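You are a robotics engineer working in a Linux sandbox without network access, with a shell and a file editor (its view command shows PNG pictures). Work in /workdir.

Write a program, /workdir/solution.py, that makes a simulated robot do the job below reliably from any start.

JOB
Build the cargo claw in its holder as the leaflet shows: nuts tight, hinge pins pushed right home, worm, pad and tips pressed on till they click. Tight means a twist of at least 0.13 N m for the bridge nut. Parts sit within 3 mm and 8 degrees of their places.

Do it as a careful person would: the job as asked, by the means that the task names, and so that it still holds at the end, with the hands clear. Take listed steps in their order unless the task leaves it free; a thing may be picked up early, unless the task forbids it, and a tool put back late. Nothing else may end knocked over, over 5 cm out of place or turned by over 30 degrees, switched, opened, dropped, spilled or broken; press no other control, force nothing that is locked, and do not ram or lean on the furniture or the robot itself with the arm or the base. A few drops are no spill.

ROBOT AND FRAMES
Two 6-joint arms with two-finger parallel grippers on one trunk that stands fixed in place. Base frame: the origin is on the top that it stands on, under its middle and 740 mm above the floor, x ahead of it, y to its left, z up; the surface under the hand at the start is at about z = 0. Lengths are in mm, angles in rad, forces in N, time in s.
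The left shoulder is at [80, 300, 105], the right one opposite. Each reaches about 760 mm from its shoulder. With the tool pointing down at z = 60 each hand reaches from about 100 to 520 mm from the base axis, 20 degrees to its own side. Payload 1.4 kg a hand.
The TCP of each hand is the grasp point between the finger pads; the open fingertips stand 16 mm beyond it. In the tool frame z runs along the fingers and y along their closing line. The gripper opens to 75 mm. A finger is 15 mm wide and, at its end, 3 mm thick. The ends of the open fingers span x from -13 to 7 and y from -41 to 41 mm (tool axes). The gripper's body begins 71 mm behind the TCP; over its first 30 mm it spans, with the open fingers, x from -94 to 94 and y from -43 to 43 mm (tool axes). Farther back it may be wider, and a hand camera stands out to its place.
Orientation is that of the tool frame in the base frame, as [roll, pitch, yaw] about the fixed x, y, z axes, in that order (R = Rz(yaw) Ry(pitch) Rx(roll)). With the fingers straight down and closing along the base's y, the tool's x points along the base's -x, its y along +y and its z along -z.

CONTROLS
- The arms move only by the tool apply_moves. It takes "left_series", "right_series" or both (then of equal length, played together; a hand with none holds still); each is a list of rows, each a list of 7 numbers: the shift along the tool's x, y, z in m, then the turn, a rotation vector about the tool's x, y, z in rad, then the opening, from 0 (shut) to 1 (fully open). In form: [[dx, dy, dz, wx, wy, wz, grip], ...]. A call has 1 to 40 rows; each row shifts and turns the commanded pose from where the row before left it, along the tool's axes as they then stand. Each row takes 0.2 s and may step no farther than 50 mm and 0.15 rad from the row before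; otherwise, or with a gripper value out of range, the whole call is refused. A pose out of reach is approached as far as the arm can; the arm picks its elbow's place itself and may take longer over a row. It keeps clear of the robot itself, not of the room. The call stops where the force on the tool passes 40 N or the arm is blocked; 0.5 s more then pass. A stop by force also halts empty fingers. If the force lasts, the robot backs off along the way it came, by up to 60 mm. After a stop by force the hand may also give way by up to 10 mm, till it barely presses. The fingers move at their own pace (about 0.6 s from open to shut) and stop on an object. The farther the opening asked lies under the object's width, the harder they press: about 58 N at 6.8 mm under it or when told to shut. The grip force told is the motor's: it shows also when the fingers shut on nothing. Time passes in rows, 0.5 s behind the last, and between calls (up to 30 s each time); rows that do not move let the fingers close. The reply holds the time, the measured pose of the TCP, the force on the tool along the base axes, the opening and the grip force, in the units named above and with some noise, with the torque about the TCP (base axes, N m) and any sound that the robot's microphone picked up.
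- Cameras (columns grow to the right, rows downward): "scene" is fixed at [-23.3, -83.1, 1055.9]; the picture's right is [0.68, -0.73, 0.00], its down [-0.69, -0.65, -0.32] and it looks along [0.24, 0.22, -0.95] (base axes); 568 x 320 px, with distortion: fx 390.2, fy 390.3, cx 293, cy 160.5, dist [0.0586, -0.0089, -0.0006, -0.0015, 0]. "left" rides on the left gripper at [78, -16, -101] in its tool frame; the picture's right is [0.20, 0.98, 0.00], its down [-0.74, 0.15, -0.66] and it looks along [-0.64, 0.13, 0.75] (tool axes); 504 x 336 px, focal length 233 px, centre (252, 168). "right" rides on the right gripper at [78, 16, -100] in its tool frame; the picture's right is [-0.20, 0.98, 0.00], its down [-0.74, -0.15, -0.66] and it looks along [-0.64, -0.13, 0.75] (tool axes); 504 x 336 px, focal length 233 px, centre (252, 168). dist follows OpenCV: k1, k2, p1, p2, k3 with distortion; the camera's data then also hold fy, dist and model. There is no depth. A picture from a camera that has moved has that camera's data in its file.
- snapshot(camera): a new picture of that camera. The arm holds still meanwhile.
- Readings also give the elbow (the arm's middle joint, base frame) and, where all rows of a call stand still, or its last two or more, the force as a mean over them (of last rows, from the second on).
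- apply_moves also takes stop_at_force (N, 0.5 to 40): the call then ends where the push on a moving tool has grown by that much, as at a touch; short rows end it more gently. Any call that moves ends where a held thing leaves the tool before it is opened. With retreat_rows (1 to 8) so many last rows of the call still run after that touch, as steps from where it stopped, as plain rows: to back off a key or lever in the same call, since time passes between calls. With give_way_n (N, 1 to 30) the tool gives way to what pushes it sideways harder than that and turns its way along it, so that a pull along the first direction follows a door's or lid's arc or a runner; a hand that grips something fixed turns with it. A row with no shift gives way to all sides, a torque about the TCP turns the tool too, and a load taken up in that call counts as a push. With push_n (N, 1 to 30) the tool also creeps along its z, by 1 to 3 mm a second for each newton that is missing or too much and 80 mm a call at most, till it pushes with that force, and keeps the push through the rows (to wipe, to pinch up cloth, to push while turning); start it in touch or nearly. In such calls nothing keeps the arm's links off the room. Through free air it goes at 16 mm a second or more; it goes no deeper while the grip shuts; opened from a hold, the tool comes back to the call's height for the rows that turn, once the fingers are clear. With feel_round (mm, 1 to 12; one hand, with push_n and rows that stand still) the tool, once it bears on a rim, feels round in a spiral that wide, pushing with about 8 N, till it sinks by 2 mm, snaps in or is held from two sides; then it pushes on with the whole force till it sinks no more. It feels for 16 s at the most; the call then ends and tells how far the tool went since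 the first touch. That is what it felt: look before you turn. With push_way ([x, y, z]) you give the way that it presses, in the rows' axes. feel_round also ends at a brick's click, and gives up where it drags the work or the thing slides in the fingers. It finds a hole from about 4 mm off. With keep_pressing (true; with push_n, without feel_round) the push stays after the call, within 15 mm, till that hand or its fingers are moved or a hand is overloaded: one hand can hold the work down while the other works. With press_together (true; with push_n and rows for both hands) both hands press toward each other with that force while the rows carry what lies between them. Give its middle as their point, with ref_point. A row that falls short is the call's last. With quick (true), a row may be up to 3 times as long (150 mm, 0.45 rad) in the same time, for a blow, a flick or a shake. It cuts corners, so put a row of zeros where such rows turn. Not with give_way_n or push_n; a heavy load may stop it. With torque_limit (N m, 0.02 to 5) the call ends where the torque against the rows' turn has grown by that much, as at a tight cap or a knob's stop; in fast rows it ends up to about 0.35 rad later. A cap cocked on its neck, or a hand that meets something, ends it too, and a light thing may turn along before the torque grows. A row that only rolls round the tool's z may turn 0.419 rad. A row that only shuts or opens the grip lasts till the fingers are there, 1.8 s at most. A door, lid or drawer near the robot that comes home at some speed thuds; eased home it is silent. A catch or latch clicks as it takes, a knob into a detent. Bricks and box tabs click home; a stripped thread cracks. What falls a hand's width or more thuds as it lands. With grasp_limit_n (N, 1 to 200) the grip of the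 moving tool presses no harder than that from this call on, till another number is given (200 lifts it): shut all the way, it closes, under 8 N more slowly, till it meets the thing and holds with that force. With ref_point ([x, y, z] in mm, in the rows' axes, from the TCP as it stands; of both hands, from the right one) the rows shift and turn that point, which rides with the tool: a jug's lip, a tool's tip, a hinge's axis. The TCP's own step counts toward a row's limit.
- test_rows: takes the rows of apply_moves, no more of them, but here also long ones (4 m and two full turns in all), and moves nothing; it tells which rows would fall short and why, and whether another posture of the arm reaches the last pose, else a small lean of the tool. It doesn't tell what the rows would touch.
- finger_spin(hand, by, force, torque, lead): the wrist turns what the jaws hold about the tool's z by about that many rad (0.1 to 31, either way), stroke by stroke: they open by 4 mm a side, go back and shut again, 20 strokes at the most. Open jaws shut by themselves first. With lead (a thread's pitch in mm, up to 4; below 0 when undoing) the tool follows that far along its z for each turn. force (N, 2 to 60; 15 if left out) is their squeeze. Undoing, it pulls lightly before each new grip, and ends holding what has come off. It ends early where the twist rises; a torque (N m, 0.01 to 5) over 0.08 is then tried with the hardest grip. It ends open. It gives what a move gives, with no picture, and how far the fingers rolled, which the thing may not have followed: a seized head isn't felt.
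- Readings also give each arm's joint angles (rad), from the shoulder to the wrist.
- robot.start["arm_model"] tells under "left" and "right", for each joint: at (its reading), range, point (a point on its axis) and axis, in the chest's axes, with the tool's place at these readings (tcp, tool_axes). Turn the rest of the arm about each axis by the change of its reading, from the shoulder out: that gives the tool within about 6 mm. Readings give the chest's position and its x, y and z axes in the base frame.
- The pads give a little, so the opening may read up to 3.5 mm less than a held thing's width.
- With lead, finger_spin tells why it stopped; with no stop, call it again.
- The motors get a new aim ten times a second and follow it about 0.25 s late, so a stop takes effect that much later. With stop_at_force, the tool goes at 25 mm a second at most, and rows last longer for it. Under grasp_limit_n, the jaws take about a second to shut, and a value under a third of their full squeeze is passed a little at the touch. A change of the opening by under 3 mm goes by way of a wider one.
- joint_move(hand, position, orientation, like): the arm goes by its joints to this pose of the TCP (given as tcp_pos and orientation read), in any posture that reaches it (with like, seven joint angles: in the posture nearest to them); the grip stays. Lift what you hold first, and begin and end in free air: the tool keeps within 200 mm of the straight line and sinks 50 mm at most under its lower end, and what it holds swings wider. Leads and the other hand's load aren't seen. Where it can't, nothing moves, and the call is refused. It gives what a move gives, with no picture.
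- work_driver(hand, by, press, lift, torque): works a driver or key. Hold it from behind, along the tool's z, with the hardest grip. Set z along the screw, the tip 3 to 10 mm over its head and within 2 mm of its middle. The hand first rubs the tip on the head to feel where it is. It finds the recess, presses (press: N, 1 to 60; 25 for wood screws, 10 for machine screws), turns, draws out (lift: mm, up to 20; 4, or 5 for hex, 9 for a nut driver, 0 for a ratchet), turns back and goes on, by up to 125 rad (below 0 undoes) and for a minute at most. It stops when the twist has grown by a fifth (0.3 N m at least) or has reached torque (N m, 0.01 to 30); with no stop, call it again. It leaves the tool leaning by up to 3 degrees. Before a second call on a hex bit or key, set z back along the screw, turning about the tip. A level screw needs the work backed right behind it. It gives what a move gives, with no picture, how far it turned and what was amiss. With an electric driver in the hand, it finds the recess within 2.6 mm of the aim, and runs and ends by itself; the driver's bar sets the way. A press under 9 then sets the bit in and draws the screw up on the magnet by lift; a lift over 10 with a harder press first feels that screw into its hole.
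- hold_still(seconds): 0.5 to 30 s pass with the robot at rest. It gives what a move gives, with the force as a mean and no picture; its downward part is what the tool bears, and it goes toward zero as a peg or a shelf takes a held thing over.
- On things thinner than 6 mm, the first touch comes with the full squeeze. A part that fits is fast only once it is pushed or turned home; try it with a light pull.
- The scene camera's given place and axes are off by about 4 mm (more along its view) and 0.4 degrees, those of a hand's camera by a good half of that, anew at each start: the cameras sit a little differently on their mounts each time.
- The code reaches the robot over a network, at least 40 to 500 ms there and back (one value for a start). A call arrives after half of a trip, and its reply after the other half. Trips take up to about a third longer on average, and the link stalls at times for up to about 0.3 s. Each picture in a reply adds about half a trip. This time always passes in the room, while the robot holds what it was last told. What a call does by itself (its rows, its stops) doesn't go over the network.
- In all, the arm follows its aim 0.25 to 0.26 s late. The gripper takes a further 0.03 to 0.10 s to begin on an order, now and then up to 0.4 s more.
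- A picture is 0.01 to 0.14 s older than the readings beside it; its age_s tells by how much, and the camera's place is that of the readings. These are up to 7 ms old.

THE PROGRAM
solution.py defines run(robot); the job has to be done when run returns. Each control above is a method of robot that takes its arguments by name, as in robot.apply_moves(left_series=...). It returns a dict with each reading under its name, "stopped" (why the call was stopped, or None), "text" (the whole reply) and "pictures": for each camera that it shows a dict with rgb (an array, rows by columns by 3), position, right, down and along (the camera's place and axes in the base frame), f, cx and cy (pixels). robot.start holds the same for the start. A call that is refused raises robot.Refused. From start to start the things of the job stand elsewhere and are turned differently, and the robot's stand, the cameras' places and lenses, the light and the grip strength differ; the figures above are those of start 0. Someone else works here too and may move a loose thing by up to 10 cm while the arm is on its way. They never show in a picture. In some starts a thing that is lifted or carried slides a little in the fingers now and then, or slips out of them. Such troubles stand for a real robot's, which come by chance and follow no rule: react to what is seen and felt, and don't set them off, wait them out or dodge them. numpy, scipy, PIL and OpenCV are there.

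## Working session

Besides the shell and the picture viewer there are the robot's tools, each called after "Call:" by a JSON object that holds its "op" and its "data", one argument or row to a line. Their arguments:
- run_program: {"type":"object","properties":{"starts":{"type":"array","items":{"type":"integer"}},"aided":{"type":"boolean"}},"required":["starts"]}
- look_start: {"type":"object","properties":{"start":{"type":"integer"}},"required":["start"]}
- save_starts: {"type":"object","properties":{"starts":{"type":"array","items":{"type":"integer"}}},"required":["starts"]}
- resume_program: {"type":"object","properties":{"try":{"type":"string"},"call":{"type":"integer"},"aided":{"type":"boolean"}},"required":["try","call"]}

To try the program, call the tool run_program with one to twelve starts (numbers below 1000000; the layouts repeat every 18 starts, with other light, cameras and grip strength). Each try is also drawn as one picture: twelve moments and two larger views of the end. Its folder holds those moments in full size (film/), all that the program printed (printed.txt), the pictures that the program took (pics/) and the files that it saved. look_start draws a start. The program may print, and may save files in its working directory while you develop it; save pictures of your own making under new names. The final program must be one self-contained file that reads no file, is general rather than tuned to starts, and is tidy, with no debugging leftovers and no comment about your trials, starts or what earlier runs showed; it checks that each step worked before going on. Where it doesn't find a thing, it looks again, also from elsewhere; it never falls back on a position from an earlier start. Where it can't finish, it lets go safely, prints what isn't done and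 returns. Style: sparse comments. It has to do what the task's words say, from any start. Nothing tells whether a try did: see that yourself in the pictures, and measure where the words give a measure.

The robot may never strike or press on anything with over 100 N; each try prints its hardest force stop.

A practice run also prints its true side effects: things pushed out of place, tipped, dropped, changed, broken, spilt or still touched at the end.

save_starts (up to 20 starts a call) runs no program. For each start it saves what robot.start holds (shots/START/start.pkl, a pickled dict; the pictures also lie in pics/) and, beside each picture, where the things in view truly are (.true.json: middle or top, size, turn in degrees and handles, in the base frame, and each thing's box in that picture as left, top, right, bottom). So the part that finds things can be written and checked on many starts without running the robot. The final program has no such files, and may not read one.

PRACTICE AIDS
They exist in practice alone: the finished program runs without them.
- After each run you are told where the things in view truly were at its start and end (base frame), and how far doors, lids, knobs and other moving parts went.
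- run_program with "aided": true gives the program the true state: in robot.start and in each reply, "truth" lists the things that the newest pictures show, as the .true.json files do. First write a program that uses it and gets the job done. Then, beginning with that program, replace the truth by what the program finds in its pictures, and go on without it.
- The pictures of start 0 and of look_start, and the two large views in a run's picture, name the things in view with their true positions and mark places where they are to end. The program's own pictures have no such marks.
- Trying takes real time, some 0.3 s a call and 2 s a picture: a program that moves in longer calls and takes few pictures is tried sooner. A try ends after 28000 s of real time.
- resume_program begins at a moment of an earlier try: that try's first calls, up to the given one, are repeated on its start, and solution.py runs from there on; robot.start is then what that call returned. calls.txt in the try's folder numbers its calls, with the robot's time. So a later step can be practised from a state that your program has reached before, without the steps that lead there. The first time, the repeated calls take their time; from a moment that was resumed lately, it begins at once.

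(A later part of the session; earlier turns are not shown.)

```bash
cd /workdir; cat src/k_job.py; cat drive.py; cat lib.py
```

```text
# ---------------------------------------------------------------- the job

NUT_HOME, PITCH, TIGHT, STROKE = 88.2, 0.8, 0.25, 8
SNAP = (6.5, 10.5, 15, 20)
TIME_ALLOWED = 3000


def pokes():
    """Tool poses in which the jaws' tips are foremost along x, at the origin, as far up as a pin's head goes."""
    points = hand_points(2)
    for lean, cant, heading in itertools.product(range(0, 41, 10), (0, -15, 15), range(0, 360, 30)):
        T = shift(z=-0.5) @ turn_x(cant) @ turn_y(-lean) @ pointing(heading, 0) @ shift(-1, 0, -15)
        X = apply(T, points)
        x, y, z = max(X[(X[:, 2] < 8) & (abs(X[:, 1]) < 7)], key=lambda point: point[0] - 0.02 * point[2])
        if z < 3:
            yield moved(T, (-x, -y / 2, 0))


POKES = np.array(list(pokes()))


class Job(Handler):
    def __init__(self, robot):
        super().__init__(robot)
        self.shunned, self.lost = [], {}

    def find(self, kind):
        if len(self.all(kind)) < kind.count:
            self.recover(kind, self.lost.get(kind.name, self.holder.centre()))
        self.ghosts = []
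        if not self.loose(kind):
            raise Setback(f"no {kind.name} was found")
        return self.loose(kind)

    def transfer(self, move):
        log("MOVE %.0f" % self.robot.clock, move.seat.kind.name, move.arm.name, "%.1f" % move.cost, move.part.centre().round(), "->", move.seat.pose()[:3, 3].round(), "lean %.0f" % angle(move.hold[:3, 2], -UP), apply(move.hold, PINCH), move.out)  #dev
        # A stance that fails stays on this list.
        self.shunned.append((move.arm.name, move.part.pose() @ move.hold, 6))
        self.pick(move)
        self.shunned[-1] = move.arm.name, move.put, 2
        self.place(move.arm, move.seat)
        self.shunned.pop()

    def put_down(self, arm):
        """Stands the held part on bare table, or else lays it there."""
        self.check_grip(arm)
        part, terrain = arm.held, self.terrain(arm)
        cost = lambda spot: self.stance_for(arm, spot, terrain).cost + norm(spot.T[:3, 3] - arm.tool()[:3, 3]) / 100
        as_held = resting(turn_y(180), self.load_points(arm, arm.width + LOOSE)) @ part.local()
        for rest, askew in ((part.kind.upright, False), (part.kind.upright, True), (part.kind.side, True), (moved(as_held, 4 * UP), False)):
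            spots = [(cost(spot), spot) for spots in self.spots(part.kind, rest, [arm], askew) for spot in spots]
            least, spot = min(spots, key=lambda pair: pair[0], default=(np.inf, None))
            if np.isfinite(least):
                return self.place(arm, spot)
        raise Setback(f"there is no place for the {part.kind.name}")

    def free_hands(self):
        for arm in self.arms:
            if arm.refuge is not None:
                arm.relax()
                if not arm.held and arm.squeeze > 5:
                    arm.wait(3, max(arm.width, NUT.widths[0]) + 8)
                self.leave(arm, 35)
            if arm.held:
                self.put_down(arm)

    def attempt(self, step, tries):
        """Repeats a step until it succeeds, with free hands for each new try."""
        for _ in range(tries):
            try:
                self.free_hands()
                return step()
            except (Setback, self.robot.Refused, ValueError) as setback:
                log("SETBACK %.0f" % self.robot.clock, setback)  #dev
                if isinstance(setback, ValueError): log("CRASH", __import__("traceback").format_exc()[-900:])  #dev
                trouble = str(setback)
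            if max(arm.clock for arm in self.arms) > TIME_ALLOWED:
                break
        raise Setback(trouble)

    def fill_one(self, seats):
        empty = [seat for seat in seats if not seat.part]
        if not empty:
            return
        parts = self.find(seats[0].kind)
        for part, seat in itertools.product(parts, empty):
            *aside, short = self.offset(part, seat)
            if norm(aside) < 4 and -seat.sinks - 4 < short < seat.entry + 2:
                part.exit = -seat.way() * (seat.entry + HOVER - short)
                break
        else:
            part, seat = self.next_pair(parts, empty) if len(empty) > 1 else (parts[0], empty[0])
        for _ in range(3):
            move = self.next_move(part, seat)
            if move is NO_MOVE and part.kind is PIN and part.exit is not None:
                # It stands in its hole, so it can still be pushed home from behind.
                return self.count_in(part, seat)
            if move is NO_MOVE:
                self.forget(part)
                raise Setback(f"the {part.kind.name} cannot be reached")
            self.transfer(move)
            if seat.part or part not in self.things:
                return

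    def fill(self, seats):
        for _ in range(len(seats) + 6):
            self.attempt(lambda: self.fill_one(seats), 8)
            checkpoint(self)  #dev
            if all(seat.part for seat in seats):
                return [seat.part for seat in seats]
        raise Setback(f"the {seats[0].kind.name} cannot be brought to its place")

    def measure_pins(self, pins):
        """Looks from above how far the pins are in. One that is not there is forgotten."""
        readings, absences = dict.fromkeys(pins, 0), dict.fromkeys(pins, 0)
        for pin in pins:
            pin.put(self.holder, pin.seat.T @ shift(-1.5), spread([4, 0.4, 0.4], [4, 3, 3]))
        for view in self.views_round(np.mean([pin.centre() for pin in pins], 0), (220, 230, 250, 230, 280)):
            for pin in pins:
                if view.sees(pin) and 50 < angle(pin.centre() - view.arm.camera()[0][:3, 3], pin.seat.way()) < 130:
                    fit = view.measure(pin, 0.68)
                    readings[pin] += fit.good
                    absences[pin] += fit.shown > 0.4 and fit.tinted < 0.3
            show(view, FITS)  #dev
            if min(readings.values()) > 1:
                break
        log("PINS %.0f" % self.robot.clock, list(readings.values()), np.array([self.offset(pin, pin.seat)[2] for pin in pins]), [tell(self, pin) for pin in pins])  #dev
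        for pin in pins:
            if absences[pin] > 1 and not readings[pin]:
                self.forget(pin)

    def poke(self, pin, force):
        """Pushes a pin home by the end of its head, with the tips of the jaws."""
        seat, way = pin.seat, pin.seat.way()
        end = moved(seat.pose(), apply(pin.pose(), (-PIN_HEAD, 0, 0)) - seat.pose()[:3, 3] - 5 * way)
        choices = []
        for arm in self.hands:
            terrain, poses = self.terrain(arm), end @ POKES
            cost = np.max([self.ease(arm, terrain, moved(poses, UP * rise), hand_points(2)[::2]) for rise in (0, 12, 25)], 0)
            cost += self.ease(arm, self.terrain(arm, pin), moved(poses, 8 * way), hand_points(2)[::2])
            choices += [(c + 0.7 * (arm is not self.active), arm, T) for c, T in zip(cost, poses) if np.isfinite(c)]
        for _, arm, T in sorted(choices, key=lambda choice: choice[0])[:8]:
            self.use(arm)
            if arm.admits(T):
                break
        else:
            raise Setback("the pin's head cannot be reached")
        log("POKE %.0f" % self.robot.clock, arm.name, "%.1f" % _, T[:3, 2], T[:3, 0])  #dev
        tip, goal = apply(inv(T) @ end, (0, 0, 0)), inv(self.holder.pose()) @ T
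        self.travel(arm, arm.joints_for(moved(T, 25 * UP)), 2)
        self.gauge(View(arm, self.things))
        T = self.holder.pose() @ goal
        arm.refuge = moved(T, 25 * UP)
        self.go(arm, 35, arm.refuge, T, rest=2)
        arm.settle(T, tip, leeway(way, 1.5, 2.5, 4, 4))
        log("  poking", arm.error(T, tip)[:3], arm.force)  #dev
        arm.advance(way, tip, 7 + max(self.offset(pin, seat)[2], 0))
        log("  poking", arm.error(T, tip)[:3], arm.force)  #dev
        arm.push(force * way, tip)
        log("  poking", arm.error(T, tip)[:3], arm.force)  #dev
        arm.rock(force * way, (force - 2.5) / 3 * seat.axes()[:2], tip)
        log("  poking", arm.error(T, tip)[:3], arm.force)  #dev
        arm.relax()
        self.go(arm, 35, T)
        self.leave(arm)

    def fit_pins(self, seats):
        """Puts the pins in, and goes over those that are seen to stand out."""
        unsure = seats
        for count in range(7):
            self.fill(seats)
            pins = [seat.part for seat in unsure]
            self.attempt(lambda: self.measure_pins(pins), 3)
            short = {seat: self.offset(seat.part, seat)[2] if seat.part else np.inf for seat in unsure}
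            unsure = [seat for seat in unsure if short[seat] > (0.6, 1.2, 1.2, 1.6, 1.6, 2, 2)[count]]
            if not unsure:
                return
            for seat in filter(lambda seat: seat.part, unsure):
                with contextlib.suppress(Setback):
                    if short[seat] > (9, 2.5)[count % 2]:
                        self.unseat(seat.part, seat.part.pose())
                    else:
                        self.attempt(lambda: self.poke(seat.part, 4 + min(count, 4)), 2)
        raise Setback("a pin does not go home")

    def widest_sweep(self, nut):
        """The move that takes hold of a nut on its stud, and the turns that the hand can make from there."""
        turns, choices = frame(spin(2, rad(np.arange(0, -720, -STROKE)))), []
        points, home = hand_points(NUT.widths[0] + 10)[::2], moved(nut.pose(), UP * (NUT_HOME - nut.local()[2, 3]))
        for arm in self.hands:
            terrain = self.terrain(arm, nut)
            for grip, cost in zip(NUT.grips[NUT.costs < 4], NUT.costs[NUT.costs < 4]):
                ease = np.max([self.ease(arm, terrain, moved(home @ turns @ grip, UP * rise), points) for rise in (0, 25)], 0)
                for _, run in itertools.groupby(range(len(turns)), lambda k: ease[k] < 3):
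                    run = list(run)[1:-1]
                    if len(run) > 4 and ease[run[0]] < 3:
                        move = Move(30 / len(run) + cost + ease[run].mean() / 2, arm, nut, None, turns[run[0]] @ grip, NUT.widths[0], 20 * UP, None)
                        choices.append((move, turns[:len(run)]))
        if not choices:
            raise Setback("the nut cannot be reached")
        return min(choices, key=lambda choice: choice[0].cost)

    def stroke(self, arm, poses, free):
        """Turns a gripped nut through tool poses, after so many free steps one by one until it is tight.
        Returns the number of steps made."""
        reached = int(np.clip(free, 0, len(poses) - 1))
        if reached and not arm.sweep(poses[:reached + 1], -2.5 * UP, PINCH):
            return int(np.argmin([norm(rotvec(arm.tool()[:3, :3].T @ T[:3, :3])) for T in poses]))
        while reached < len(poses) - 1 and arm.moment[2] < TIGHT and arm.width > NUT.widths[0] - 4:
            reached += 1
            arm.sweep(poses[reached:reached + 1], -2.5 * UP, PINCH)
            log("  twisted", reached, arm.moment)  #dev
        return reached

    def tighten(self, nut):
        """Screws a nut down, stroke by stroke, until the twist shows it to be tight."""
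        move, turns = self.widest_sweep(nut)
        arm, opening = move.arm, move.width + 10
        log("TIGHTEN %.0f" % self.robot.clock, arm.name, "lean %.0f" % angle(move.hold[:3, 2], -UP), STROKE * len(turns))  #dev
        self.approach(move, opening)
        for count in range(3600 // (STROKE * len(turns))):
            left = nut.origin[2, 3] - NUT_HOME
            free = (left - 0.1) / PITCH * 360 / STROKE
            arm.shut(30 if free > len(turns) else 200)
            if abs(arm.width - move.width + 1) > 3:
                raise Setback("the jaws missed the nut")
            reached = self.stroke(arm, nut.pose() @ turns @ move.hold, free)
            tight = arm.moment[2] > TIGHT
            log("  stroke %.0f" % self.robot.clock, "%.2f" % left, reached, arm.moment, arm.force, arm.width, arm.squeeze, tell(self, nut))  #dev
            nut.origin = moved(nut.origin, -UP * min(PITCH * STROKE * reached / 360, left))
            if tight:
                arm.relax()
            arm.wait(2, opening)
            if tight:
                arm.refuge = moved(arm.tool(), move.out)
                self.leave(arm)
                view = View(arm, self.things)  #dev
                log("  tight", tell(self, nut))  #dev
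                if left > 1.5:
                    raise Setback("the nut binds before it is down")
                return
            arm.sweep(nut.pose() @ turns[reached::-1] @ move.hold, 0 * UP, PINCH)
            if count % 4 == 0:
                self.gauge(View(arm, self.things))
            arm.settle(nut.pose() @ move.hold, PINCH, leeway(UP, 1.8, 1.6, 3, 8), 2)
        raise Setback("the nut does not get tight")

    def build(self):
        """Does the leaflet's steps, and yields the name of each as it is done."""
        holder, snug = self.holder, spread(0.15, [0.2, 0.2, 0.01])
        servo, = self.fill([Seat(SERVO, holder, shift(z=26.65), [(8, 0.75, 0.9)], (3,), sinks=12, jams=1.5,
                                 play=spread([0.4, 0.45, 0.1], [0.15, 0.15, 0.7]))])
        yield "servo"
        worm, = self.fill([Seat(WORM, servo, shift(z=37.5), [(6.5, 1.3, 1.3)], SNAP, True, play=snug)])
        yield "worm"
        self.fill([Seat(BUSH, worm, shift(z=21.4), [(10.6, 1.3, 1.3)], play=snug)])
        yield "bush"
        bridge, = self.fill([Seat(BRIDGE, holder, shift(z=77), [(21.65, 1.3, 1.3), (7.1, 3, 3)], (5, 9), jams=1.5)])
        yield "bridge"
        for nut in self.fill([Seat(NUT, holder, shift(x, 0, 93), [(5.65, 1.3, 1.3)], play=snug) for x in (-STUD, STUD)]):
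            self.attempt(lambda: self.tighten(nut), 4)
        yield "nuts"
        self.fill([Seat(PAD, bridge, shift(z=11.65), [(6.35, 1.3, 1.3)], SNAP, True, play=snug)])
        yield "pad"
        hinge = adjoint(shift(z=HINGE[2] - 51.6))
        play = hinge @ spread([0.5, 0.25, 0.15], [0.4, 1.3, 0.6]) @ hinge.T
        ledges = [(45.5, 3.5, 4, 1.2), (28.5, 3, 3, 1.2), (22, 3, 0.7, 1.2), (5.9, 1, 3)]
        fingers = self.fill([Seat(FINGER, holder, clevis @ shift(HINGE[0], 0, 51.6), ledges, (3,), play=play)
                             for clevis in CLEVISES])
        yield "fingers"
        rolls = np.array([turn @ turn_x(deg) for turn in PIN.turns for deg in (0, -4, 4, -6.5, 6.5)])
        self.fit_pins([Seat(PIN, holder, clevis @ shift(HINGE[0], -12.9, HINGE[2]) @ turn_z(90), [(23.2, 1.4, 1.2), (16.3, 3, 3)],
                            (5, 10), jams=-7, slack=4.5, way=(1, 0, 0), nose=(23.2, 0, 0), turns=rolls, play=spread(0.4, [3, 2, 2]))
                       for clevis in CLEVISES])
        yield "pins"
        self.fill([Seat(TIP, finger, shift(4.9, 0, 89.8), [(11.2, 1, 1)], SNAP, True) for finger in fingers])
        yield "tips"

    def finish(self):
        """Lets go of whatever is held, and takes the hands away."""
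        try:
            self.attempt(lambda: self.use(None), 4)
        except Setback as trouble:
            print("The hands could not be cleared:", trouble)


def run(robot):
    job, left = Job(robot), ["servo", "worm", "bush", "bridge", "nuts", "pad", "fingers", "pins", "tips"]
    try:
        job.wake()
        job.attempt(job.survey, 3)
        for step in job.build():
            left.remove(step)
        print("The claw is built.")
    except Setback as trouble:
        print(f"Stopped: {trouble}. Not done: {', '.join(left)}.")
    job.finish()
import sys; sys.path.insert(0,'/workdir')
from lib import *
import traceback,resource
CAP=2450
class Cap(Exception): pass
def run(robot):
    robot=Spy(robot); b=Job(robot); pickle.dump(robot.start,open('start.pkl','wb')); spy_views(b)
    pins,send=Job.fit_pins,Arm.send
    def snd(a,*k,**o):
        if robot.clock>CAP: raise Cap()
        return send(a,*k,**o)
    def pin(b,seats):
        try: pins(b,seats)
        except Setback as e: log('FAILED %.0f'%robot.clock,'pins',e)
        except Cap: raise
        except Exception: log('CRASH',traceback.format_exc()[-900:])
    Job.fit_pins,Arm.send=pin,snd
    try:
        b.wake(); b.attempt(b.survey,3); dump(b)
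        log('SURVEY',robot.clock,[a.name for a in b.hands],b.ends,{k.name:len(b.all(k)) for k in PARTS if len(b.all(k))!=k.count})
        try:
            for step in b.build(): log('DONE %.0f'%robot.clock,step)
        except Setback as e: log('FAILED %.0f'%robot.clock,e)
        b.finish()
    except Cap: log('CAPPED')
    except Exception: log('CRASH',traceback.format_exc()[-900:])
    log('END',robot.clock,len(RECORD),'cpu %.0f'%time.process_time(),'rss',resource.getrusage(0).ru_maxrss//1000)
    pickle.dump(RECORD,open('rec.pkl','wb')); dump(b,'end.pkl')
import glob,os,sys,pickle,time
sys.path.insert(0,'/workdir')
for _f in sorted(glob.glob('/workdir/src/*.py')): exec(compile(open(_f).read(),_f,'exec'))
from tools import montage
np.set_printoptions(precision=2,suppress=True,linewidth=170)
def draw(pic,lines,k=3,win=None,gam=0.7):
    im=pic.rgb[:,:,::-1]
    if win is None: win=(0,0,504,336)
    x0,y0,w,h=win
    M=np.array([[k,0,-k*x0+(k-1)/2],[0,k,-k*y0+(k-1)/2]],float)
    o=cv2.warpAffine(im,M,(int(w*k),int(h*k)),flags=cv2.INTER_CUBIC); o=(255*np.clip(o/230.,0,1)**gam).astype(np.uint8)
    for uv,c in lines:
        for i,p in enumerate(uv):
            q=M@[p[0],p[1],1]
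            if abs(q).max()>1e4: continue
            cc=c if isinstance(c,tuple) else ((0,200,0) if c[i]>0.3 else (0,0,255))
            cv2.circle(o,(int(q[0]*8),int(q[1]*8)),8,cc,-1,cv2.LINE_AA,3)
    return o
def fituv(f): return (f.line.pic.project(apply(f.T,f.line.X)),f.w)
class Fake:
    def __init__(s,n): s.start=pickle.load(open(f'/workdir/shots/{n}/start.pkl','rb'))
DOWN=np.diag([-1,1,-1.])
def lean(a,t,p=(0,0,0),roll=0): return frame((turn_z(a)@turn_y(-t)@turn_z(roll))[:3,:3]@DOWN,p)
def which(robot):
    p=robot.start['pictures']['scene']['position']
    return int(np.argmin([np.linalg.norm(pickle.load(open(f'/workdir/shots/{s}/start.pkl','rb'))['pictures']['scene']['position']-p) for s in range(18)]))
def notes(t): return [l for l in t.split('\n') if l.strip() and not any(l.startswith(k) for k in ('clock','left_','right_','chest')) and 'allow a turn' not in l and l!='taken' and not l.startswith(('stops so far','hardest press'))]
LOG=open('log.txt','w') if 'runs' in os.getcwd() else sys.stdout
def log(*a): print(*a,file=LOG,flush=True)
RECORD=[]; FITS=[]
class Spy:
    "wraps the robot: keeps the last truth"
    def __init__(s,robot): s.r=robot; s.start=robot.start; s.Refused=robot.Refused; s.truth=robot.start.get('truth'); s.clock=0; s.calls=0
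    def __getattr__(s,k):
        f=getattr(s.r,k)
        def g(*a,**kw):
            r=f(*a,**kw); s.calls+=1; s.last=r; s.clock=r.get('clock',s.clock)
            if k=='snapshot': s.truth=r.get('truth')
            return r
        return g
def record(v,b,**kw):
    A=v.arm; os.makedirs('mine',exist_ok=True); j=os.path.abspath('mine/%03d.png'%len(RECORD)); cv2.imwrite(j,v.pic.rgb[:,:,::-1],[cv2.IMWRITE_PNG_COMPRESSION,1])
    RECORD.append(dict(h=A.name,png=j,f=v.pic.f,c=v.pic.centre+0.5,q=[a.q.copy() for a in b.arms],way=A.way.copy(),w=[a.width for a in b.arms],truth=b.robot.truth,C=A.camera()[0],**kw))
def replay(b,r):
    for a,q,w in zip(b.arms,r['q'],r['w']): a.note(a.link.pose(q)); a.width=w
    A=b.arms[r['h']=='right']; A.way=r['way'].copy()
    return A,Picture(dict(rgb=rgb_of(r),f=r['f'],cx=r['c'][0],cy=r['c'][1]))
def refine(builder,P,obs,fixed=(),iters=4,psig=3.0,wide=2.0,verbose=True):
    """obs: list of dict(pic,T,T0,cov,others). joint fit of parameters and poses"""
    keys=[k for k in P if k not in fixed]; P=dict(P); P0=dict(P)
    for it in range(iters):
        sh=Shape(builder(P)); dV=[]
        for k in keys:
            Q=dict(P); Q[k]+=0.01; dV.append((np.vstack([V for V,_ in builder(Q)])-sh.V)/0.01)
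        dV=np.array(dV); A=np.eye(len(keys))/psig**2; b=np.array([(P0[k]-P[k]) for k in keys])/psig**2; sc=[]
        for o in obs:
            f=Fit(o['pic'],sh,o['T0'],o['cov'],o.get('others',()),o['T'],(wide if it<iters-2 else 1.2,),step=o.get('step',2.5))
            o['T']=f.T; o['fit']=f; l=f.line; sc.append(f.score)
            if f.count<6: continue
            r,w,J=l.match(f.T,wide*0.7 if it<iters-2 else 0.8)
            e=sh.ends[l.edge]; dX=dV[:,e[:,0]]*(1-l.t)[None,:,None]+dV[:,e[:,1]]*l.t[None,:,None]
            K=np.einsum('knj,nj->nk',dX,J[:,:3]); pr=inv(o['cov'])
            Hjj=J.T@(J*w[:,None])+pr; Hjk=J.T@(K*w[:,None]); gj=J.T@(w*r)-pr@untwist(inv(o['T0'])@f.T)
            A+=K.T@(K*w[:,None])-Hjk.T@np.linalg.solve(Hjj,Hjk); b+=K.T@(w*r)-Hjk.T@np.linalg.solve(Hjj,gj)
        d=np.linalg.solve(A,b)
        for k,x in zip(keys,d): P[k]+=x
    sd=np.sqrt(np.diag(inv(A)))
    if verbose: print('score',np.mean(sc).round(3),', '.join('%s=%.2f'%(k,P[k])+('?' if s>0.25 else '') for k,s in zip(keys,sd)))
    return P
def G(p): return type('o',(),p)
SH={'bearing bridge':'bridge','bridge nut':'nut','bronze bush':'bush','claw servo':'servo','hinge pin':'pin','palm pad':'pad','rubber tip':'tip','toothed finger':'finger','worm gear':'worm'}
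def tpose(t):
    "pose of my model from a truth entry (upright things)"
    n=SH[t['name']]; c=t['centre']; y=t['yaw']; T=shift(c[0],c[1],t['foot_top_z'][0])
    if n=='servo': return T@turn_z(y+90)@shift(0,-10.1)
    if n=='finger': return T@turn_z(y)@shift(1.3)
    if n=='bridge': return T@turn_z(y+90)
    if n=='pin': return shift(*c)@turn_z(y+90)@shift(1)
    return T@turn_z(y)
class Rec:
    def __init__(s,d): s.start=pickle.load(open(d+'/start.pkl','rb')); s.rec=pickle.load(open(d+'/rec.pkl','rb'))
    def truths(s):
        T={}
        for r in s.rec:
            for t in r['truth'] or []:
                if t['name'] in SH: T[(t['name'],tuple(t['centre']))]=t
        return [T[k] for k in sorted(T)]
DBG=[]
def spy_views(b):
    "record every view"
    old=View.__init__
    def init(v,arm,things,pic=None):
        old(v,arm,things,pic)
        if pic is None: record(v,b,tag=sys._getframe(1).f_code.co_name,clock=b.robot.clock)
    View.__init__=init
def truth_error(b,TR):
    o=[]
    for th in b.things:
        m=[t for t in TR if SH.get(t['name'])==th.kind.name and norm(tpose(t)[:3,3]-th.pose()[:3,3])<25]
        if m:
            e=tpose(m[0])[:3,3]-th.pose()[:3,3]; dy=0 if th.kind.round else wrap(yaw_of(tpose(m[0]))-yaw_of(th.pose()),360/len(th.kind.turns) if th.kind is not PIN else 360)
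            if norm(e)>3.5 or abs(dy)>4: o.append('%s e%.0f y%.0f'%(th.kind.name,norm(e),dy))
        else: o.append('%s@%s/%.0f'%(th.kind.name,th.pose()[:2,3].round().astype(int),yaw_of(th.pose())))
    return ' '.join(o)
def dump(b,name='bench.pkl'):
    r=b.robot; b.robot=None
    for a in b.arms: a.robot=None
    class P(pickle.Pickler):
        def persistent_id(s,o):
            if isinstance(o,Kind): return ('k',o.name)
            if isinstance(o,Shape):
                for k in KINDS.values():
                    if k.shape is o: return ('s',k.name)
    P(open(name,'wb')).dump(b); b.robot=r
    for a in b.arms: a.robot=r
def undump(name,robot=None):
    class U(pickle.Unpickler):
        def persistent_load(s,p): return KINDS[p[1]] if p[0]=='k' else KINDS[p[1]].shape
    b=U(open(name,'rb')).load(); b.robot=robot
    for a in b.arms: a.robot=robot
    return b
KINDS={k.name:k for k in PARTS+[HOLDER,RACK]}
SHOWN=[0]
def show(view,fits):
    "log the fits of a view and keep a picture of them"
    SHOWN[0]+=1; n=len(RECORD)-1
    log('    #%d'%n,' '.join('%s:%.2f/%.1f%s'%(t.kind.name,f.score,f.surprise,'' if f.good else '!') for t,f in fits), (untwist(inv(shift(*PINCH))@fits[0][0].local())[:3] if isinstance(fits[0][0].parent,Arm) else ''))
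    if RECORD: RECORD[-1]['fits']=[(t.kind.name,f.T,f.good,f.line.pic.project(apply(f.T,f.line.X)).astype(np.float32),getattr(f,'w',np.zeros(len(f.line))).astype(np.float32)) for t,f in fits]; RECORD[-1]['items']=[(t.kind.name,inv(view.arm.camera()[0])@t.pose()) for t in view.things]; RECORD[-1]['lens']=view.arm.lens_pose()
def tell(b,part):
    m=[t for t in getattr(b.robot,'truth',None) or [] if SH.get(t['name'])==part.kind.name and norm(t['centre']-part.centre())<25]
    h=[t for t in getattr(b.robot,'truth',None) or [] if 'holder' in t['name']]
    return ['true %s yaw %s z %s'%(np.array(t['centre']),t['yaw'],t['foot_top_z']) for t in m]
def checkpoint(b):
    if 'runs' in os.getcwd():
        n=b.robot.calls; dump(b,'bench%d.pkl'%n); log('CHECKPOINT',n,b.robot.clock,'cpu %.0f'%time.process_time()); pickle.dump(RECORD,open('rec.pkl','wb'))

def rgb_of(r): return cv2.imread(r['png'])[:,:,::-1].copy() if isinstance(r['png'],str) else cv2.imdecode(r['png'],1)
def pic_of(r): return Picture(dict(rgb=rgb_of(r),f=r['f'],cx=r['c'][0],cy=r['c'][1]))
def resume(robot,path):
    "continue from a checkpoint pickle"
    robot=Spy(robot); b=undump('/workdir/runs/'+path,robot); robot.calls=int(re.findall(r'\d+',path)[-1]); robot.clock=robot.start['clock']; spy_views(b)
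    b.__dict__.setdefault('shunned',[])
    for a in b.arms:
        if not hasattr(a,'flex'): a.flex,a.strain=b.belief.add(0,a.FLEX/2),np.zeros(6)
    return b
BIAS=[0]
def TEST_BIAS(k): return BIAS[0]*(k==0)
```

```bash
cd /workdir; cat ov lg; ./lg 023_start44 "DONE.*fingers" 70 "align|nudge|advance|pressed|twisted|stroke|fallen|travel|glimpse|spot" | cut -c1-220
```

```text
#!/bin/bash
for d in runs/$1; do echo "=== ${d##*start}"; grep -E "^MOVE|^SETBACK|^END|^SURVEY|^FAILED|^CRASH|CAPPED|DESYNC|^DROP|^FOUND|^RECOV|^PINS|^POKE|^TIGHTEN|NOTE|parent moved" $d/log.txt | grep -v -E "for drop|heard: (a )?(snap|click)${2:+|$2}" | sed -E "s/np.float64//g; s/array//g; s/([0-9]\.[0-9])[0-9]+/\1/g; s/[][(),']/ /g; s/ +/ /g; s/-0\. /0 /g; s/([0-9])\. /\1 /g" | sed -E 's/(lean [0-9]+).*/\1/; s/^(RECOVERED [0-9]+ [a-z]+).*/\1/' | cut -c1-${W:-125}; done
#!/bin/bash
# lg run from [n] [extra-exclude]
f=$(ls -d runs/$1)/log.txt
sed -n "/$2/,\$p" $f | grep -v -E "^search|^  travel${4:+|$4}" | sed -E "s/np.float64//g; s/array//g; s/([0-9]\.[0-9])[0-9]+/\1/g; s/[][(),']/ /g; s/ +/ /g; s/-0\. /0 /g; s/([0-9])\. /\1 /g" | cut -c1-${W:-170} | head -${3:-60}
DONE 1421 fingers
 costs 40.0 40.0 40.0 40.0 4.1 2.4 4.0 2.9 3.9 2.5 3.5 3.0 40.0 40.0 40.0 40.0 
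 relay 8.5 8.3 12.1 12.1 12.3 7.1 6.9 inf inf inf inf 
MOVE 1421 pin left 6.9 163 235 6 -> 155 5 6 lean 0 -14 0 3.8 0 0 16.9 
 #145 pin:0.8/0.4 
 #146 pin:0.8/0.7 
 closing -0.3 -0.0 -0.8 0.4 -1.1 -0.2 true 163 234 6 yaw -82.0 z 0.0 12.0 
 closed 10.9 50.0 -0.1 0.3 -0.5 
 #147 pin:0.7/2.2 -14 0.4 2.0 
 carry 2.8 -1.4 0.2 1.7 1.1 0.0 1.2 10 10.0 0 0 18.4 
 #148 pin:0.7/1.4 -14.1 0.3 2.1 
 down 1.7 2.1 0.5 -0.5 1.9 6 
 #149 pin:0.8/0.5 
 released 1466 pin True 0.1 -0.3 0 0 0 -0.3 true 153 3 6 yaw 119.0 z 0.0 12.0 
MOVE 1466 pin left 3.5 155 2 6 -> 368 157 64 lean 0 -21 0 3.8 0 0 16.9 
 #150 pin:0.8/1.2 
 #151 pin:0.7/1.2 
 closing 0.4 0.5 0.3 -0.0 0.3 -0.2 true 153 3 6 yaw 119.0 z 0.0 12.0 
 closed 10.9 49.8 -0.1 0.7 -0.1 
 #152 pin:0.7/1.3 21.3 0.1 3.7 
 carry 3.5 -0.5 0.6 0.9 1.5 0.1 0.3 38.2 10.0 0 0 17.4 
 #153 pin:0.7/2.2 holder:0.6/3.8! holder:0.6/2.5 21.3 0.2 3.8 
 #154 pin:0.7/0.9 holder:0.7/2.4 21.4 0.2 3.7 
 rock 5
 rock 10
 rock 10
 #155 pin:0.8/0.8 holder:0.6/6.4! holder:0.6/3.8 21.4 0.2 3.6 
 hidden 0.4 0.9
 bearing -0.5 1.2 -0.5 0.3 1.5 0.5 1074.7 629.4 1.1 true 367 157 64 yaw 45.0 z 57.0 70.0 
 learnt -0.4 0.2 -0.2 
 check 0.8 0.8 0.6
 #156 pin:0.8/0.8 holder:0.7/2.4 
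 released 1533 pin True -0.0 0.0 0.0 0.3 0.0 0 true 368 156 62 yaw 45.0 z 55.0 70.0 
CHECKPOINT 776 1532.8 cpu 138
 costs 2.4 4.0 3.0 2.3 3.5 2.8 40.0 40.0 40.0 
 relay 18.6 
 relay 18.2 
 relay 20.8 18.9 
 relay 20.3 inf 
 relay 17.1 16.1 
MOVE 1533 pin left 16.1 145 282 6 -> 305 -25 6 lean 40 14 0 2.4 0 0 19.1 
 #157 pin:0.7/0.6 
 #158 pin:0.7/1.3 
SETBACK 1564 the jaws did not get round the pin
 costs 2.4 4.0 2.9 2.3 3.4 2.8 40.0 40.0 40.0 
 relay 24.7 
 relay 24.4 
 relay 27.7 25.8 
 relay 27.1 inf 
 relay 23.4 22.3 
 relay inf inf inf inf 
MOVE 1567 pin left 22.3 145 282 6 -> 305 -25 6 lean 40 14 0 2.4 0 0 19.1 
 #159 pin:0.7/0.6 
 #160 pin:0.7/1.8 
SETBACK 1592 the jaws did not get round the pin
 costs 2.4 4.0 2.9 2.3 3.4 2.8 40.0 40.0 40.0 
 relay 30.6 
 relay 30.3 
 relay 33.3 31.4 
 relay 32.8 inf 
 relay 29.2 28.2 
 relay inf inf inf inf 
 relay 28.4 
 relay 31.2 27.5 inf inf inf 31.1 
MOVE 1595 pin left 27.5 145 282 6 -> 265 375 6 lean 40 14 0 2.4 0 0 19.1 
 #161 pin:0.7/0.7 
 #162 pin:0.7/1.8 
SETBACK 1622 the jaws did not get round the pin
 costs 2.4 4.0 2.9 2.3 3.4 2.8 40.0 40.0 40.0 
 relay 36.7 
```

```bash
cd /workdir; cat src/d_arm.py
```

```text
# ---------------------------------------------------------------- the arms

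class Setback(Exception):
    """A step went wrong in a way that a fresh look and another try may mend."""


class Belief:
    """Mean and covariance of all the small unknowns: the arms' errors and the poses of things."""

    def __init__(self):
        self.x, self.P = np.zeros(0), np.zeros((0, 0))

    def add(self, mean, sd):
        first = len(self.x)
        self.x = np.r_[self.x, np.ones(6) * mean]
        self.P = np.pad(self.P, (0, 6))
        self.P[first:, first:] = np.diag((np.ones(6) * sd) ** 2)
        return slice(first, first + 6)

    def reset(self, block, cov):
        self.x[block] = self.P[block] = self.P[:, block] = 0
        self.P[block, block] = cov

    def fade(self, block, keep, sd):
        self.x[block] *= keep
        self.P[block] *= keep
        self.P[:, block] *= keep
        self.P[block, block] += np.diag(sd ** 2) * (1 - keep ** 2)

    def loosen(self, block, cov):
        self.P[block, block] += cov

    def tie(self, block, H):
        """Adds H @ x to a block."""
        F = np.eye(len(self.x))
        F[block] += H
        self.x, self.P = F @ self.x, F @ self.P @ F.T

    def learn(self, h, change, sd):
        """Takes in one reading, which puts h @ x higher by change."""
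        gain = self.P @ h / (h @ self.P @ h + sd ** 2)
        self.x += gain * change
        self.P -= np.outer(gain, h @ self.P)

    def absorb(self, H, before, change, after):
        """Takes in that H @ x has moved by change and its covariance has shrunk from before to after."""
        K = np.linalg.solve(before, H @ self.P).T
        self.x += K @ change
        self.P -= K @ (before - after) @ K.T
        self.P = (self.P + self.P.T) / 2


class Linkage:
    """An arm's kinematics. Its angles are heading, shoulder, elbow, wrist pitch, wrist tilt and roll."""

    def __init__(self, model, chest):
        real = [i for i, (low, high) in enumerate(model["range"]) if high > low]
        at, span, P, A = (np.array(model[k], float)[real] for k in ("at", "range", "point", "axis"))
        P += chest
        tool = frame(Rotation.from_matrix(np.array(model["tool_axes"]).T).as_matrix(), np.add(model["tcp"], chest))
        wrist = P[5] + unit(A[5]) * ((P[4] - P[5]) @ unit(A[5]))
        ahead = np.cross(A[1], UP)
        self.base = P[0] * [1, 1, 0]
        plane = (np.array([P[1], P[2], P[3], wrist]) - self.base) @ np.array([ahead, UP]).T
        self.shoulder, self.lengths = plane[0], norm(np.diff(plane, axis=0), axis=1)
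        self.wrist = apply(inv(tool), wrist)
        now = self.solve(tool)
        signs = np.sign((self.chain(now)[2] * A).sum(1))
        self.limits = np.sort(now[:, None] + signs[:, None] * (span - at[:, None]))
        self.limits[2, 0] = 0.12

    def points(self, q):
        """Shoulder, elbow, wrist pitch joint and wrist, for one set of angles or many."""
        pitch = np.cumsum(q[..., 1:4], axis=-1)
        steps = np.stack([np.sin(pitch), np.cos(pitch)], -1) * self.lengths[:, None]
        r, z = np.moveaxis(self.shoulder + np.cumsum(np.insert(steps, 0, 0, axis=-2), axis=-2), -1, 0)
        return self.base + np.stack([r * np.cos(q[..., :1]), r * np.sin(q[..., :1]), z], -1)

    def pose(self, q):
        R = spin(2, q[..., 0]) @ spin(1, q[..., 1:4].sum(-1)) @ spin(0, q[..., 4]) @ spin(2, q[..., 5])
        return frame(R, self.points(q)[..., 3, :] - R @ self.wrist)

    def chain(self, q):
        """The tool's pose, and a point and the axis of each joint."""
        T, P, M = self.pose(q), self.points(q), spin(2, q[0]) @ spin(1, q[1:4].sum())
        return T, np.vstack([self.base, P, P[3]]), np.array([UP, M[:, 1], M[:, 1], M[:, 1], M[:, 0], T[:3, 2]])

    def solve(self, T):
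        """Angles for one or many tool poses; nan where the arm is too short."""
        R = T[..., :3, :3]
        W = T[..., :3, 3] + R @ self.wrist - self.base
        heading = np.arctan2(W[..., 1], W[..., 0])
        c, s = np.cos(heading)[..., None], np.sin(heading)[..., None]
        ahead, side = c * R[..., 0, :] + s * R[..., 1, :], c * R[..., 1, :] - s * R[..., 0, :]
        pitch = np.arctan2(ahead[..., 2], R[..., 2, 2]) % (2 * np.pi)
        r = np.hypot(W[..., 0], W[..., 1]) - self.shoulder[0] - self.lengths[2] * np.sin(pitch)
        z = W[..., 2] - self.shoulder[1] - self.lengths[2] * np.cos(pitch)
        a, b = self.lengths[:2]
        bend = (r * r + z * z - a * a - b * b) / (2 * a * b)
        elbow = np.arccos(np.where(abs(bend) < 1, bend, np.nan))
        shoulder = np.arctan2(r, z) - np.arctan2(b * np.sin(elbow), a + b * np.cos(elbow))
        return np.stack([heading, shoulder, elbow, pitch - shoulder - elbow, -np.arcsin(np.clip(side[..., 2], -1, 1)),
                         np.arctan2(side[..., 0], side[..., 1])], -1)

    def room(self, q):
        """How far the angles keep from the joints' ends."""
        return np.nan_to_num(np.minimum(q - self.limits[:, 0], self.limits[:, 1] - q).min(-1), nan=-1)

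    @staticmethod
    def load(q):
        """Rough torques of the arm's own weight, in N m."""
        upper, fore, hand = np.moveaxis(np.sin(np.cumsum(q[..., 1:4], axis=-1)), -1, 0)
        wrist = hand * (1.0 + 0.5 * np.cos(q[..., 4]))
        tilt = 0.5 * np.sin(q[..., 4]) * np.cos(q[..., 1:4].sum(-1))
        return np.stack([0 * tilt, 8.6 * upper + 5.2 * fore + wrist, 5.2 * fore + wrist, wrist, tilt, 0 * tilt], -1)


def camera_pose(data):
    axes = np.array([data["right"], data["down"], data["along"]]).T
    return frame(Rotation.from_matrix(axes).as_matrix(), data["position"])


def leeway(way, across, along, tilt, roll):
    """Weights that make one unit of each of these errors of a pose, given in mm and degrees."""
    weight, A = np.zeros((6, 6)), np.outer(way, way)
    weight[:3, :3], weight[3:, 3:] = (np.eye(3) - A) / across + A / along, np.degrees((np.eye(3) - A) / tilt + A / roll)
    return weight


class Arm:
    """One arm: where it truly is, and how to move it in spite of its soft, sticky joints."""

    DRIFT = np.array([1.5, 1.5, 2, 3, 3, 3]) / 1000
    FLEX = np.array([1, 1.35, 2, 6, 14, 10]) / 1000
    FRICTION = np.array([[5.5, 4.5, 18, 13, 11, 10], [4.7, 8.5, 10, 13, 10, 9]]) / 1000
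    FRICTION_PER_LOAD = np.array([[0, 2.3, 0, 0, 0, 0], [0, 1.2, 0, 0, 0, 0]]) / 1000
    SCATTER = np.array([1.5, 2.4, 2.6, 1.9, 1.6, 2]) / 1000
    JITTER = 0.0007
    HOME = shift(338, 0, 115) @ turn_y(180)
    STIFFNESS = np.array([80, 80, 80, 10, 10, 10])
    WIDEST = 75.0

    def __init__(self, robot, name, belief):
        self.robot, self.name, self.belief = robot, name, belief
        self.link = Linkage(robot.start["arm_model"][name], np.array(robot.start["chest position"], float))
        self.offset = belief.add(np.array([0, 0, 10, 14, 0, 0]) / 1000, np.array([25, 12, 15, 30, 32, 30]) / 1000)
        self.play = belief.add(np.array([-3, -1, -0.5, -1.5, -2, -3]) / 1000, np.array([1, 0.7, 0.7, 1.5, 1.5, 2]) / 1000)
        self.sag = belief.add(np.array([0, 0.3, 0, 6, 14, 0]) / 1000, np.array([0, 0.7, 0.9, 2, 4, 0]) / 1000)
        self.drift, self.flex, self.strain = belief.add(0, self.DRIFT), belief.add(0, self.FLEX / 2), np.zeros(6)
        self.jitter = belief.add(0, self.JITTER)
        self.stand = belief.add(0, np.array([1, 1, 1.5, 0.004, 0.005, 0.001]))
        self.mount = belief.add(0, np.array([1.8, 1.8, 3, 0.005, 0.005, 0.005]))
        self.way, self.q, self.held = np.zeros(6), self.link.solve(moved(self.HOME, self.link.base)), None
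        # The readings are zeroed at the home pose: there the joints' errors leave the TCP in place.
        T, G = self.place()
        G[:, self.stand] = G[:, self.drift] = G[:, self.jitter] = 0
        belief.tie(self.stand, np.vstack([skew(T[:3, 3]) @ G[3:] - G[:3], 0 * G[3:]]))
        self.q, self.trim = None, np.zeros((2, 6))
        self.read(robot.start)
        self.aim, self.opening, self.clicked, self.refuge = self.q.copy(), self.width, False, None
        self.lens, self.camera_sums = None, 0.01 * np.eye(6, 8)

    def read(self, reply):
        get = lambda key: np.array(reply[f"{self.name}_{key}"], float)
        self.note(frame(Rotation.from_euler("xyz", get("orientation")).as_matrix(), get("tcp_pos")))
        self.width, self.force, self.moment = float(get("grip_width")), get("contact_force"), get("moment")
        self.squeeze, self.clock = float(get("finger_force")), reply["clock"]
        strain = self.jacobian(self.tool()[:3, 3]).T @ np.r_[self.force / 1000, self.moment] * np.clip(norm(self.force) / 1.5 - 1.6, 0, 1)
        self.belief.fade(self.flex, np.exp(-norm(strain - self.strain)), self.FLEX / 2)
        self.strain = strain

    def note(self, T):
        q = self.link.solve(T)
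        if self.q is not None:
            self.way = np.clip(self.way + (q - self.q) * (abs(q - self.q) > 0.002) / 0.004, -1, 1)
            self.belief.fade(self.drift, np.exp(-norm(q - self.q) / 0.5), self.DRIFT)
            self.belief.fade(self.jitter, np.exp(-norm(q - self.q) / 0.001), np.full(6, self.JITTER))
        self.q = q

    def bend(self, q):
        """How far the links stand from the readings q when the tool touches nothing."""
        x = self.belief.x
        return x[self.offset] + x[self.drift] + x[self.jitter] + x[self.play] * self.way + x[self.sag] * self.link.load(q)

    def true_angles(self):
        return self.q + self.bend(self.q) + (self.FLEX + self.belief.x[self.flex]) * self.strain

    def footing(self):
        return shift(*self.link.base) @ twist(self.belief.x[self.stand]) @ shift(*-self.link.base)

    def tool(self, q=None):
        return self.footing() @ self.link.pose(self.true_angles() if q is None else q + self.bend(q))

    def joints_for(self, T):
        """The readings at which the tool truly has the pose, or the poses, T."""
        q = self.link.solve(inv(self.footing()) @ T)
        return q - self.bend(q)

    def lens_pose(self):
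        return self.lens @ twist(self.belief.x[self.mount])

    def place(self):
        """The tool's pose, and its world twist per change of the belief."""
        T, P, A = self.link.chain(self.true_angles())
        J, G = np.vstack([np.cross(P, A).T, A.T]), np.zeros((6, len(self.belief.x)))
        G[:, self.offset] = G[:, self.drift] = G[:, self.jitter] = J
        G[:, self.play], G[:, self.sag] = J * self.way, J * self.link.load(self.q)
        G[:, self.flex] = J * self.strain
        G[:, self.stand] = adjoint(shift(*self.link.base))
        return self.footing() @ T, G

    def camera(self):
        T, G = self.place()
        C = T @ self.lens_pose()
        G[:, self.mount] = adjoint(C)
        return C, G

    def jacobian(self, point):
        """Shift of a point that rides with the tool, and turn of the tool, per turn of each joint."""
        _, P, A = self.link.chain(self.true_angles())
        return np.vstack([np.cross(A, apply(inv(self.footing()), point) - P).T, A.T])

    def hear(self, reply):
        for sound in re.findall("snap|click|pop", " ".join(re.findall("heard:.*", reply.get("text", "")))):
            self.clicked = sound != "pop"
        if notes(reply.get("text", "")): log("    NOTE", self.name, notes(reply["text"]))  #dev
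        return reply

    def snapshot(self):
        data = self.hear(self.robot.snapshot(camera=self.name))["pictures"][self.name]
        T = self.link.pose(self.q)
        if self.lens is None:
            self.lens = inv(T) @ camera_pose(data)
        # The camera's given pose has steady errors in tool and base axes; the rest is creep since the last reading.
        off = untwist(inv(T) @ camera_pose(data) @ inv(self.lens)).reshape(2, 3).T
        A = np.c_[np.eye(3), T[:3, :3].T]
        gain = A @ inv(self.camera_sums[:, :6])
        creep = (off - gain @ self.camera_sums[:, 6:]).T
        if (norm(creep, axis=1) > np.sqrt(1 + np.trace(gain @ A.T)) * np.array([0.9, 0.004])).any():
            log("    crept", creep.ravel() * [1, 1, 1, 1000, 1000, 1000])  #dev
            self.note(T @ twist(creep.ravel()))
        else:
            self.camera_sums += A.T @ np.c_[A, off]
        return Picture(data)

    def play_rows(self, rows, **options):
        reply = self.hear(self.robot.apply_moves(**{self.name + "_series": rows}, **options))
        self.read(reply)
        return not reply["stopped"] and "out of reach" not in reply["text"]

    def sync(self, q):
        """Sets the commanded pose outright; rows only step from it, and a stop of either arm changes it."""
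        self.aim, T = self.within_limits(q), self.link.pose(self.within_limits(q))
        try:
            self.read(self.hear(self.robot.joint_move(hand=self.name, position=T[:3, 3].tolist(),
                                                      orientation=Rotation.from_matrix(T[:3, :3]).as_euler("xyz").tolist())))
        except self.robot.Refused:
            log("    SYNC refused")  #dev
            pass

    def rows(self, aims, opening):
        poses = self.link.pose(np.array([self.aim, *aims]))
        steps = [untwist(inv(a) @ b) for a, b in zip(poses, poses[1:])]
        return [[*(s[:3] / 1000).tolist(), *s[3:].tolist(), float(np.clip(opening / self.WIDEST, 0, 1))] for s in steps]

    def spaced(self, aims):
        """The aims, with more between them where a row would be too long."""
        out = []
        for a, b in zip([self.aim, *aims], aims):
            step = untwist(inv(self.link.pose(a)) @ self.link.pose(b))
            n = int(max(norm(step[:3]) / 44, norm(step[3:]) / 0.147)) + 1
            out += [a + (b - a) * k / n for k in range(1, n + 1)]
        return out

    def send(self, aims, opening=None, **options):
        """Plays commanded angles as rows. Tells whether all of them ran."""
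        self.opening = self.opening if opening is None else opening
        aims = self.spaced(aims)
        for first in range(0, len(aims), 40):
            part = aims[first:first + 40]
            if not self.play_rows(self.rows(part, self.opening), **options):
                self.sync(self.q)
                return False
            self.aim = part[-1]
        return True

    def admits(self, T):
        """Whether the robot's own guard lets the tool come down to T, with some room for the aim's lead."""
        q = self.within_limits(self.joints_for(moved(T, 8 * unit((self.link.base - T[:3, 3]) * [1, 1, 0]))))
        above = np.r_[q[0], -0.2, 1.1, 1.6, q[4:]]
        rows = self.rows([*np.linspace(self.aim, above, 7)[1:], *np.linspace(above, q, 7)[1:]], self.opening)
        short = re.search(r"fall short: row ([\d, ]+)", self.robot.test_rows(**{self.name + "_series": rows})["text"])
        return not short or str(len(rows)) not in re.findall(r"\d+", short[1])

    def lead(self, change, q):
        """How far the aim must run ahead, against friction, for the joints to move by change at the angles q."""
        back, forth = (self.FRICTION[k] + self.trim[k] + self.FRICTION_PER_LOAD[k] * self.link.load(q) for k in (0, 1))
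        return np.where(change > 0, forth, back) * np.tanh(change / 0.002)

    def within_limits(self, q):
        return np.clip(q, self.link.limits[:, 0] + 0.004, self.link.limits[:, 1] - 0.004)

    def resample(self, path, speed):
        """Angles along a path from here, one a row, at about speed mm/s and easing out."""
        dense = [self.q]
        for q in path:
            n = int(abs(q - dense[-1]).max() / 0.04) + 1
            dense += list(dense[-1] + (q - dense[-1]) * np.arange(1, n + 1)[:, None] / n)
        poses = self.link.pose(np.array(dense))
        steps = [untwist(inv(a) @ b) for a, b in zip(poses, poses[1:])]
        time = np.cumsum([0] + [max(norm(s[:3]) / speed, norm(s[3:]) / min(0.62, speed / 150)) + 1e-6 for s in steps])
        n = int(time[-1] / 0.2 + 0.8) + 1
        pace = np.minimum(np.minimum(np.arange(1, n + 1), np.arange(n, 0, -1)) / 1.7, 1)
        at = np.cumsum(pace) / pace.sum() * time[-1]
        return np.array([np.interp(at, time, joint) for joint in np.transpose(dense)]).T

    def follow(self, path, speed=190, opening=None, rest=1):
        """Moves through a list of angles, as they will be read."""
        path = self.resample(path, speed)
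        aims = list(self.within_limits(path + self.lead(np.diff(np.vstack([self.q, path]), axis=0), path)))
        return self.send(aims + aims[-1:] * rest, opening)

    def line(self, goal, start=None):
        """Angles along a straight line to a true tool pose."""
        start = self.tool() if start is None else start
        step = untwist(inv(start) @ goal)
        n = int(norm(step[:3]) / 15 + norm(step[3:]) / 0.1) + 1
        return self.joints_for(np.array([start @ twist(step * k / n) for k in range(1, n + 1)]))

    def wait(self, rows=1, opening=None):
        return self.send([self.aim] * rows, opening)

    def shut(self, newtons=200):
        self.opening = 0
        self.play_rows(self.rows([self.aim] * 2, 0), grasp_limit_n=newtons)

    def grips(self, width):
        """Whether the shut jaws are far enough apart to have something of a width between them."""
        return self.width > max(width - 5.2, 1.2)

    def strain_for(self, q, force, point, torque=0):
        """How far the aim must lie past the angles q for a point that rides with the tool to bear on something."""
        T, P, A = self.link.chain(q)
        return (np.cross(A, apply(T, point) - P) @ force / 1000 + A @ UP * torque) * (1 / self.STIFFNESS + self.FLEX)

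    def push(self, force, point, rows=3):
        """Presses with a force at a point that rides with the tool and bears on something."""
        q = self.joints_for(self.tool())
        change = self.strain_for(q, force, point)
        aim = self.within_limits(q + change + self.lead(change / 10, q))
        return self.send([self.aim + (aim - self.aim) * k / rows for k in range(1, rows + 1)] + [aim])

    def rock(self, force, sides, point, torque=0):
        """Presses at a point that is held from all sides, while a sideways force goes round and a twist to and fro."""
        q, turn = self.joints_for(self.tool()), np.linspace(0, 4 * np.pi, 17)
        swell = np.minimum(np.minimum(turn, turn[::-1]) / 1.5, 1)
        shares = (swell * [np.cos(turn), np.sin(turn), np.sin(1.5 * turn)]).T
        strains = [self.strain_for(q, force + share[:2] @ sides, point, share[2] * torque) for share in shares]
        aims = self.within_limits(q + strains + self.lead(np.diff(strains, axis=0, prepend=0), q))
        return self.send([(self.aim + aims[0]) / 2, *aims, aims[-1]])

    def sweep(self, poses, force, point, **options):
        """Goes through true tool poses, one a row, while pressing with a force."""
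        Q = self.joints_for(poses)
        aims = Q + self.lead(np.diff(np.vstack([self.q, Q]), axis=0), Q) + [self.strain_for(q, force, point) for q in Q]
        return self.send([*self.within_limits(aims), self.within_limits(aims[-1])], **options)

    def relax(self):
        """Takes the load off the tool."""
        q = self.joints_for(self.tool())
        aim = self.within_limits(q + 0.5 * self.lead(q - self.q, q))
        return self.send([(self.aim + aim) / 2, aim])

    def error(self, goal, point):
        """The shift of a point that rides with the tool, and the turn, that lead to a tool pose."""
        T = self.tool()
        return np.r_[apply(goal, point) - apply(T, point), rotvec(goal[:3, :3] @ T[:3, :3].T)]

    def choose(self, goal, point, weight):
        """The turns toward a tool pose of those joints that will get there most exactly."""
        error, J = weight @ self.error(goal, point), weight @ self.jacobian(apply(self.tool(), point))
        scatter, best = (J * J).sum(0) * self.SCATTER ** 2, (np.inf, None)
        for chosen in itertools.product((0, 1), repeat=6):
            part = J * chosen
            change = np.linalg.solve(part.T @ part + 25 * np.eye(6), part.T @ error)
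            cost = norm(error - J @ change) ** 2 + 0.8 * scatter @ chosen
            if any(chosen) and cost < best[0] and self.link.room(self.q + change) > 0.005:
                best = cost, change
        if best[1] is None:
            raise Setback("the arm cannot get there")
        return best[1]

    def creep(self, change, preload=0):
        """Turns some joints slowly. The others are held, against as much of a preload as their friction bears."""
        start = self.joints_for(self.tool())
        held = np.clip(preload, 0.6 * self.lead(-np.ones(6), start), 0.6 * self.lead(np.ones(6), start))
        lead, n = np.where(change == 0, held, self.lead(np.sign(change), start)), 2 + int(abs(change).max() / 0.02)
        aims = [start + 0.7 * lead] + [start + lead + change * min(k / n, 1) for k in range(1, n + 2)]
        if not self.send(list(self.within_limits(np.array(aims)))):
            raise Setback("the arm cannot get there")
        return self.q - start

    def nudge(self, goal, point, weight):
        """One correction toward a tool pose; what it falls short by tells of the joints' friction."""
        change, free = self.choose(goal, point, weight), norm(self.force) < 3
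        went = self.creep(change)
        if free and norm(self.force) < 3:
            self.trim[(change > 0) * 1, range(6)] += 0.4 * np.clip((change - went) * np.sign(change), -0.005, 0.005)
            self.trim = np.clip(0.98 * self.trim, -0.003, 0.006)
        log("      nudge", (change * 1000).round(1), (went * 1000).round(1))  #dev
        if free and norm(self.force) < 3 and abs(change - went)[:3].max() > 0.013:
            log("    DESYNC")  #dev
            self.sync(self.q)

    def settle(self, goal, point, weight, tries=3):
        for _ in range(tries):
            if norm(weight @ self.error(goal, point)) > 1:
                self.nudge(goal, point, weight)

    def advance(self, way, point, mm):
        """Moves a point that rides with the tool a short way, by few joints. Returns how far it went."""
        T = self.tool()
        change = self.choose(moved(T, 3 * way), point, leeway(way, 0.5, 0.5, 1.5, 1.5))
        change *= mm / max(way @ self.jacobian(apply(T, point))[:3] @ change, 1.5)
        went = self.creep(change, self.strain_for(self.q, 3 * way, point))
        log("      advance", (change * 1000).round(1), (went * 1000).round(1))  #dev
        return way @ (apply(self.tool(), point) - apply(T, point))
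```

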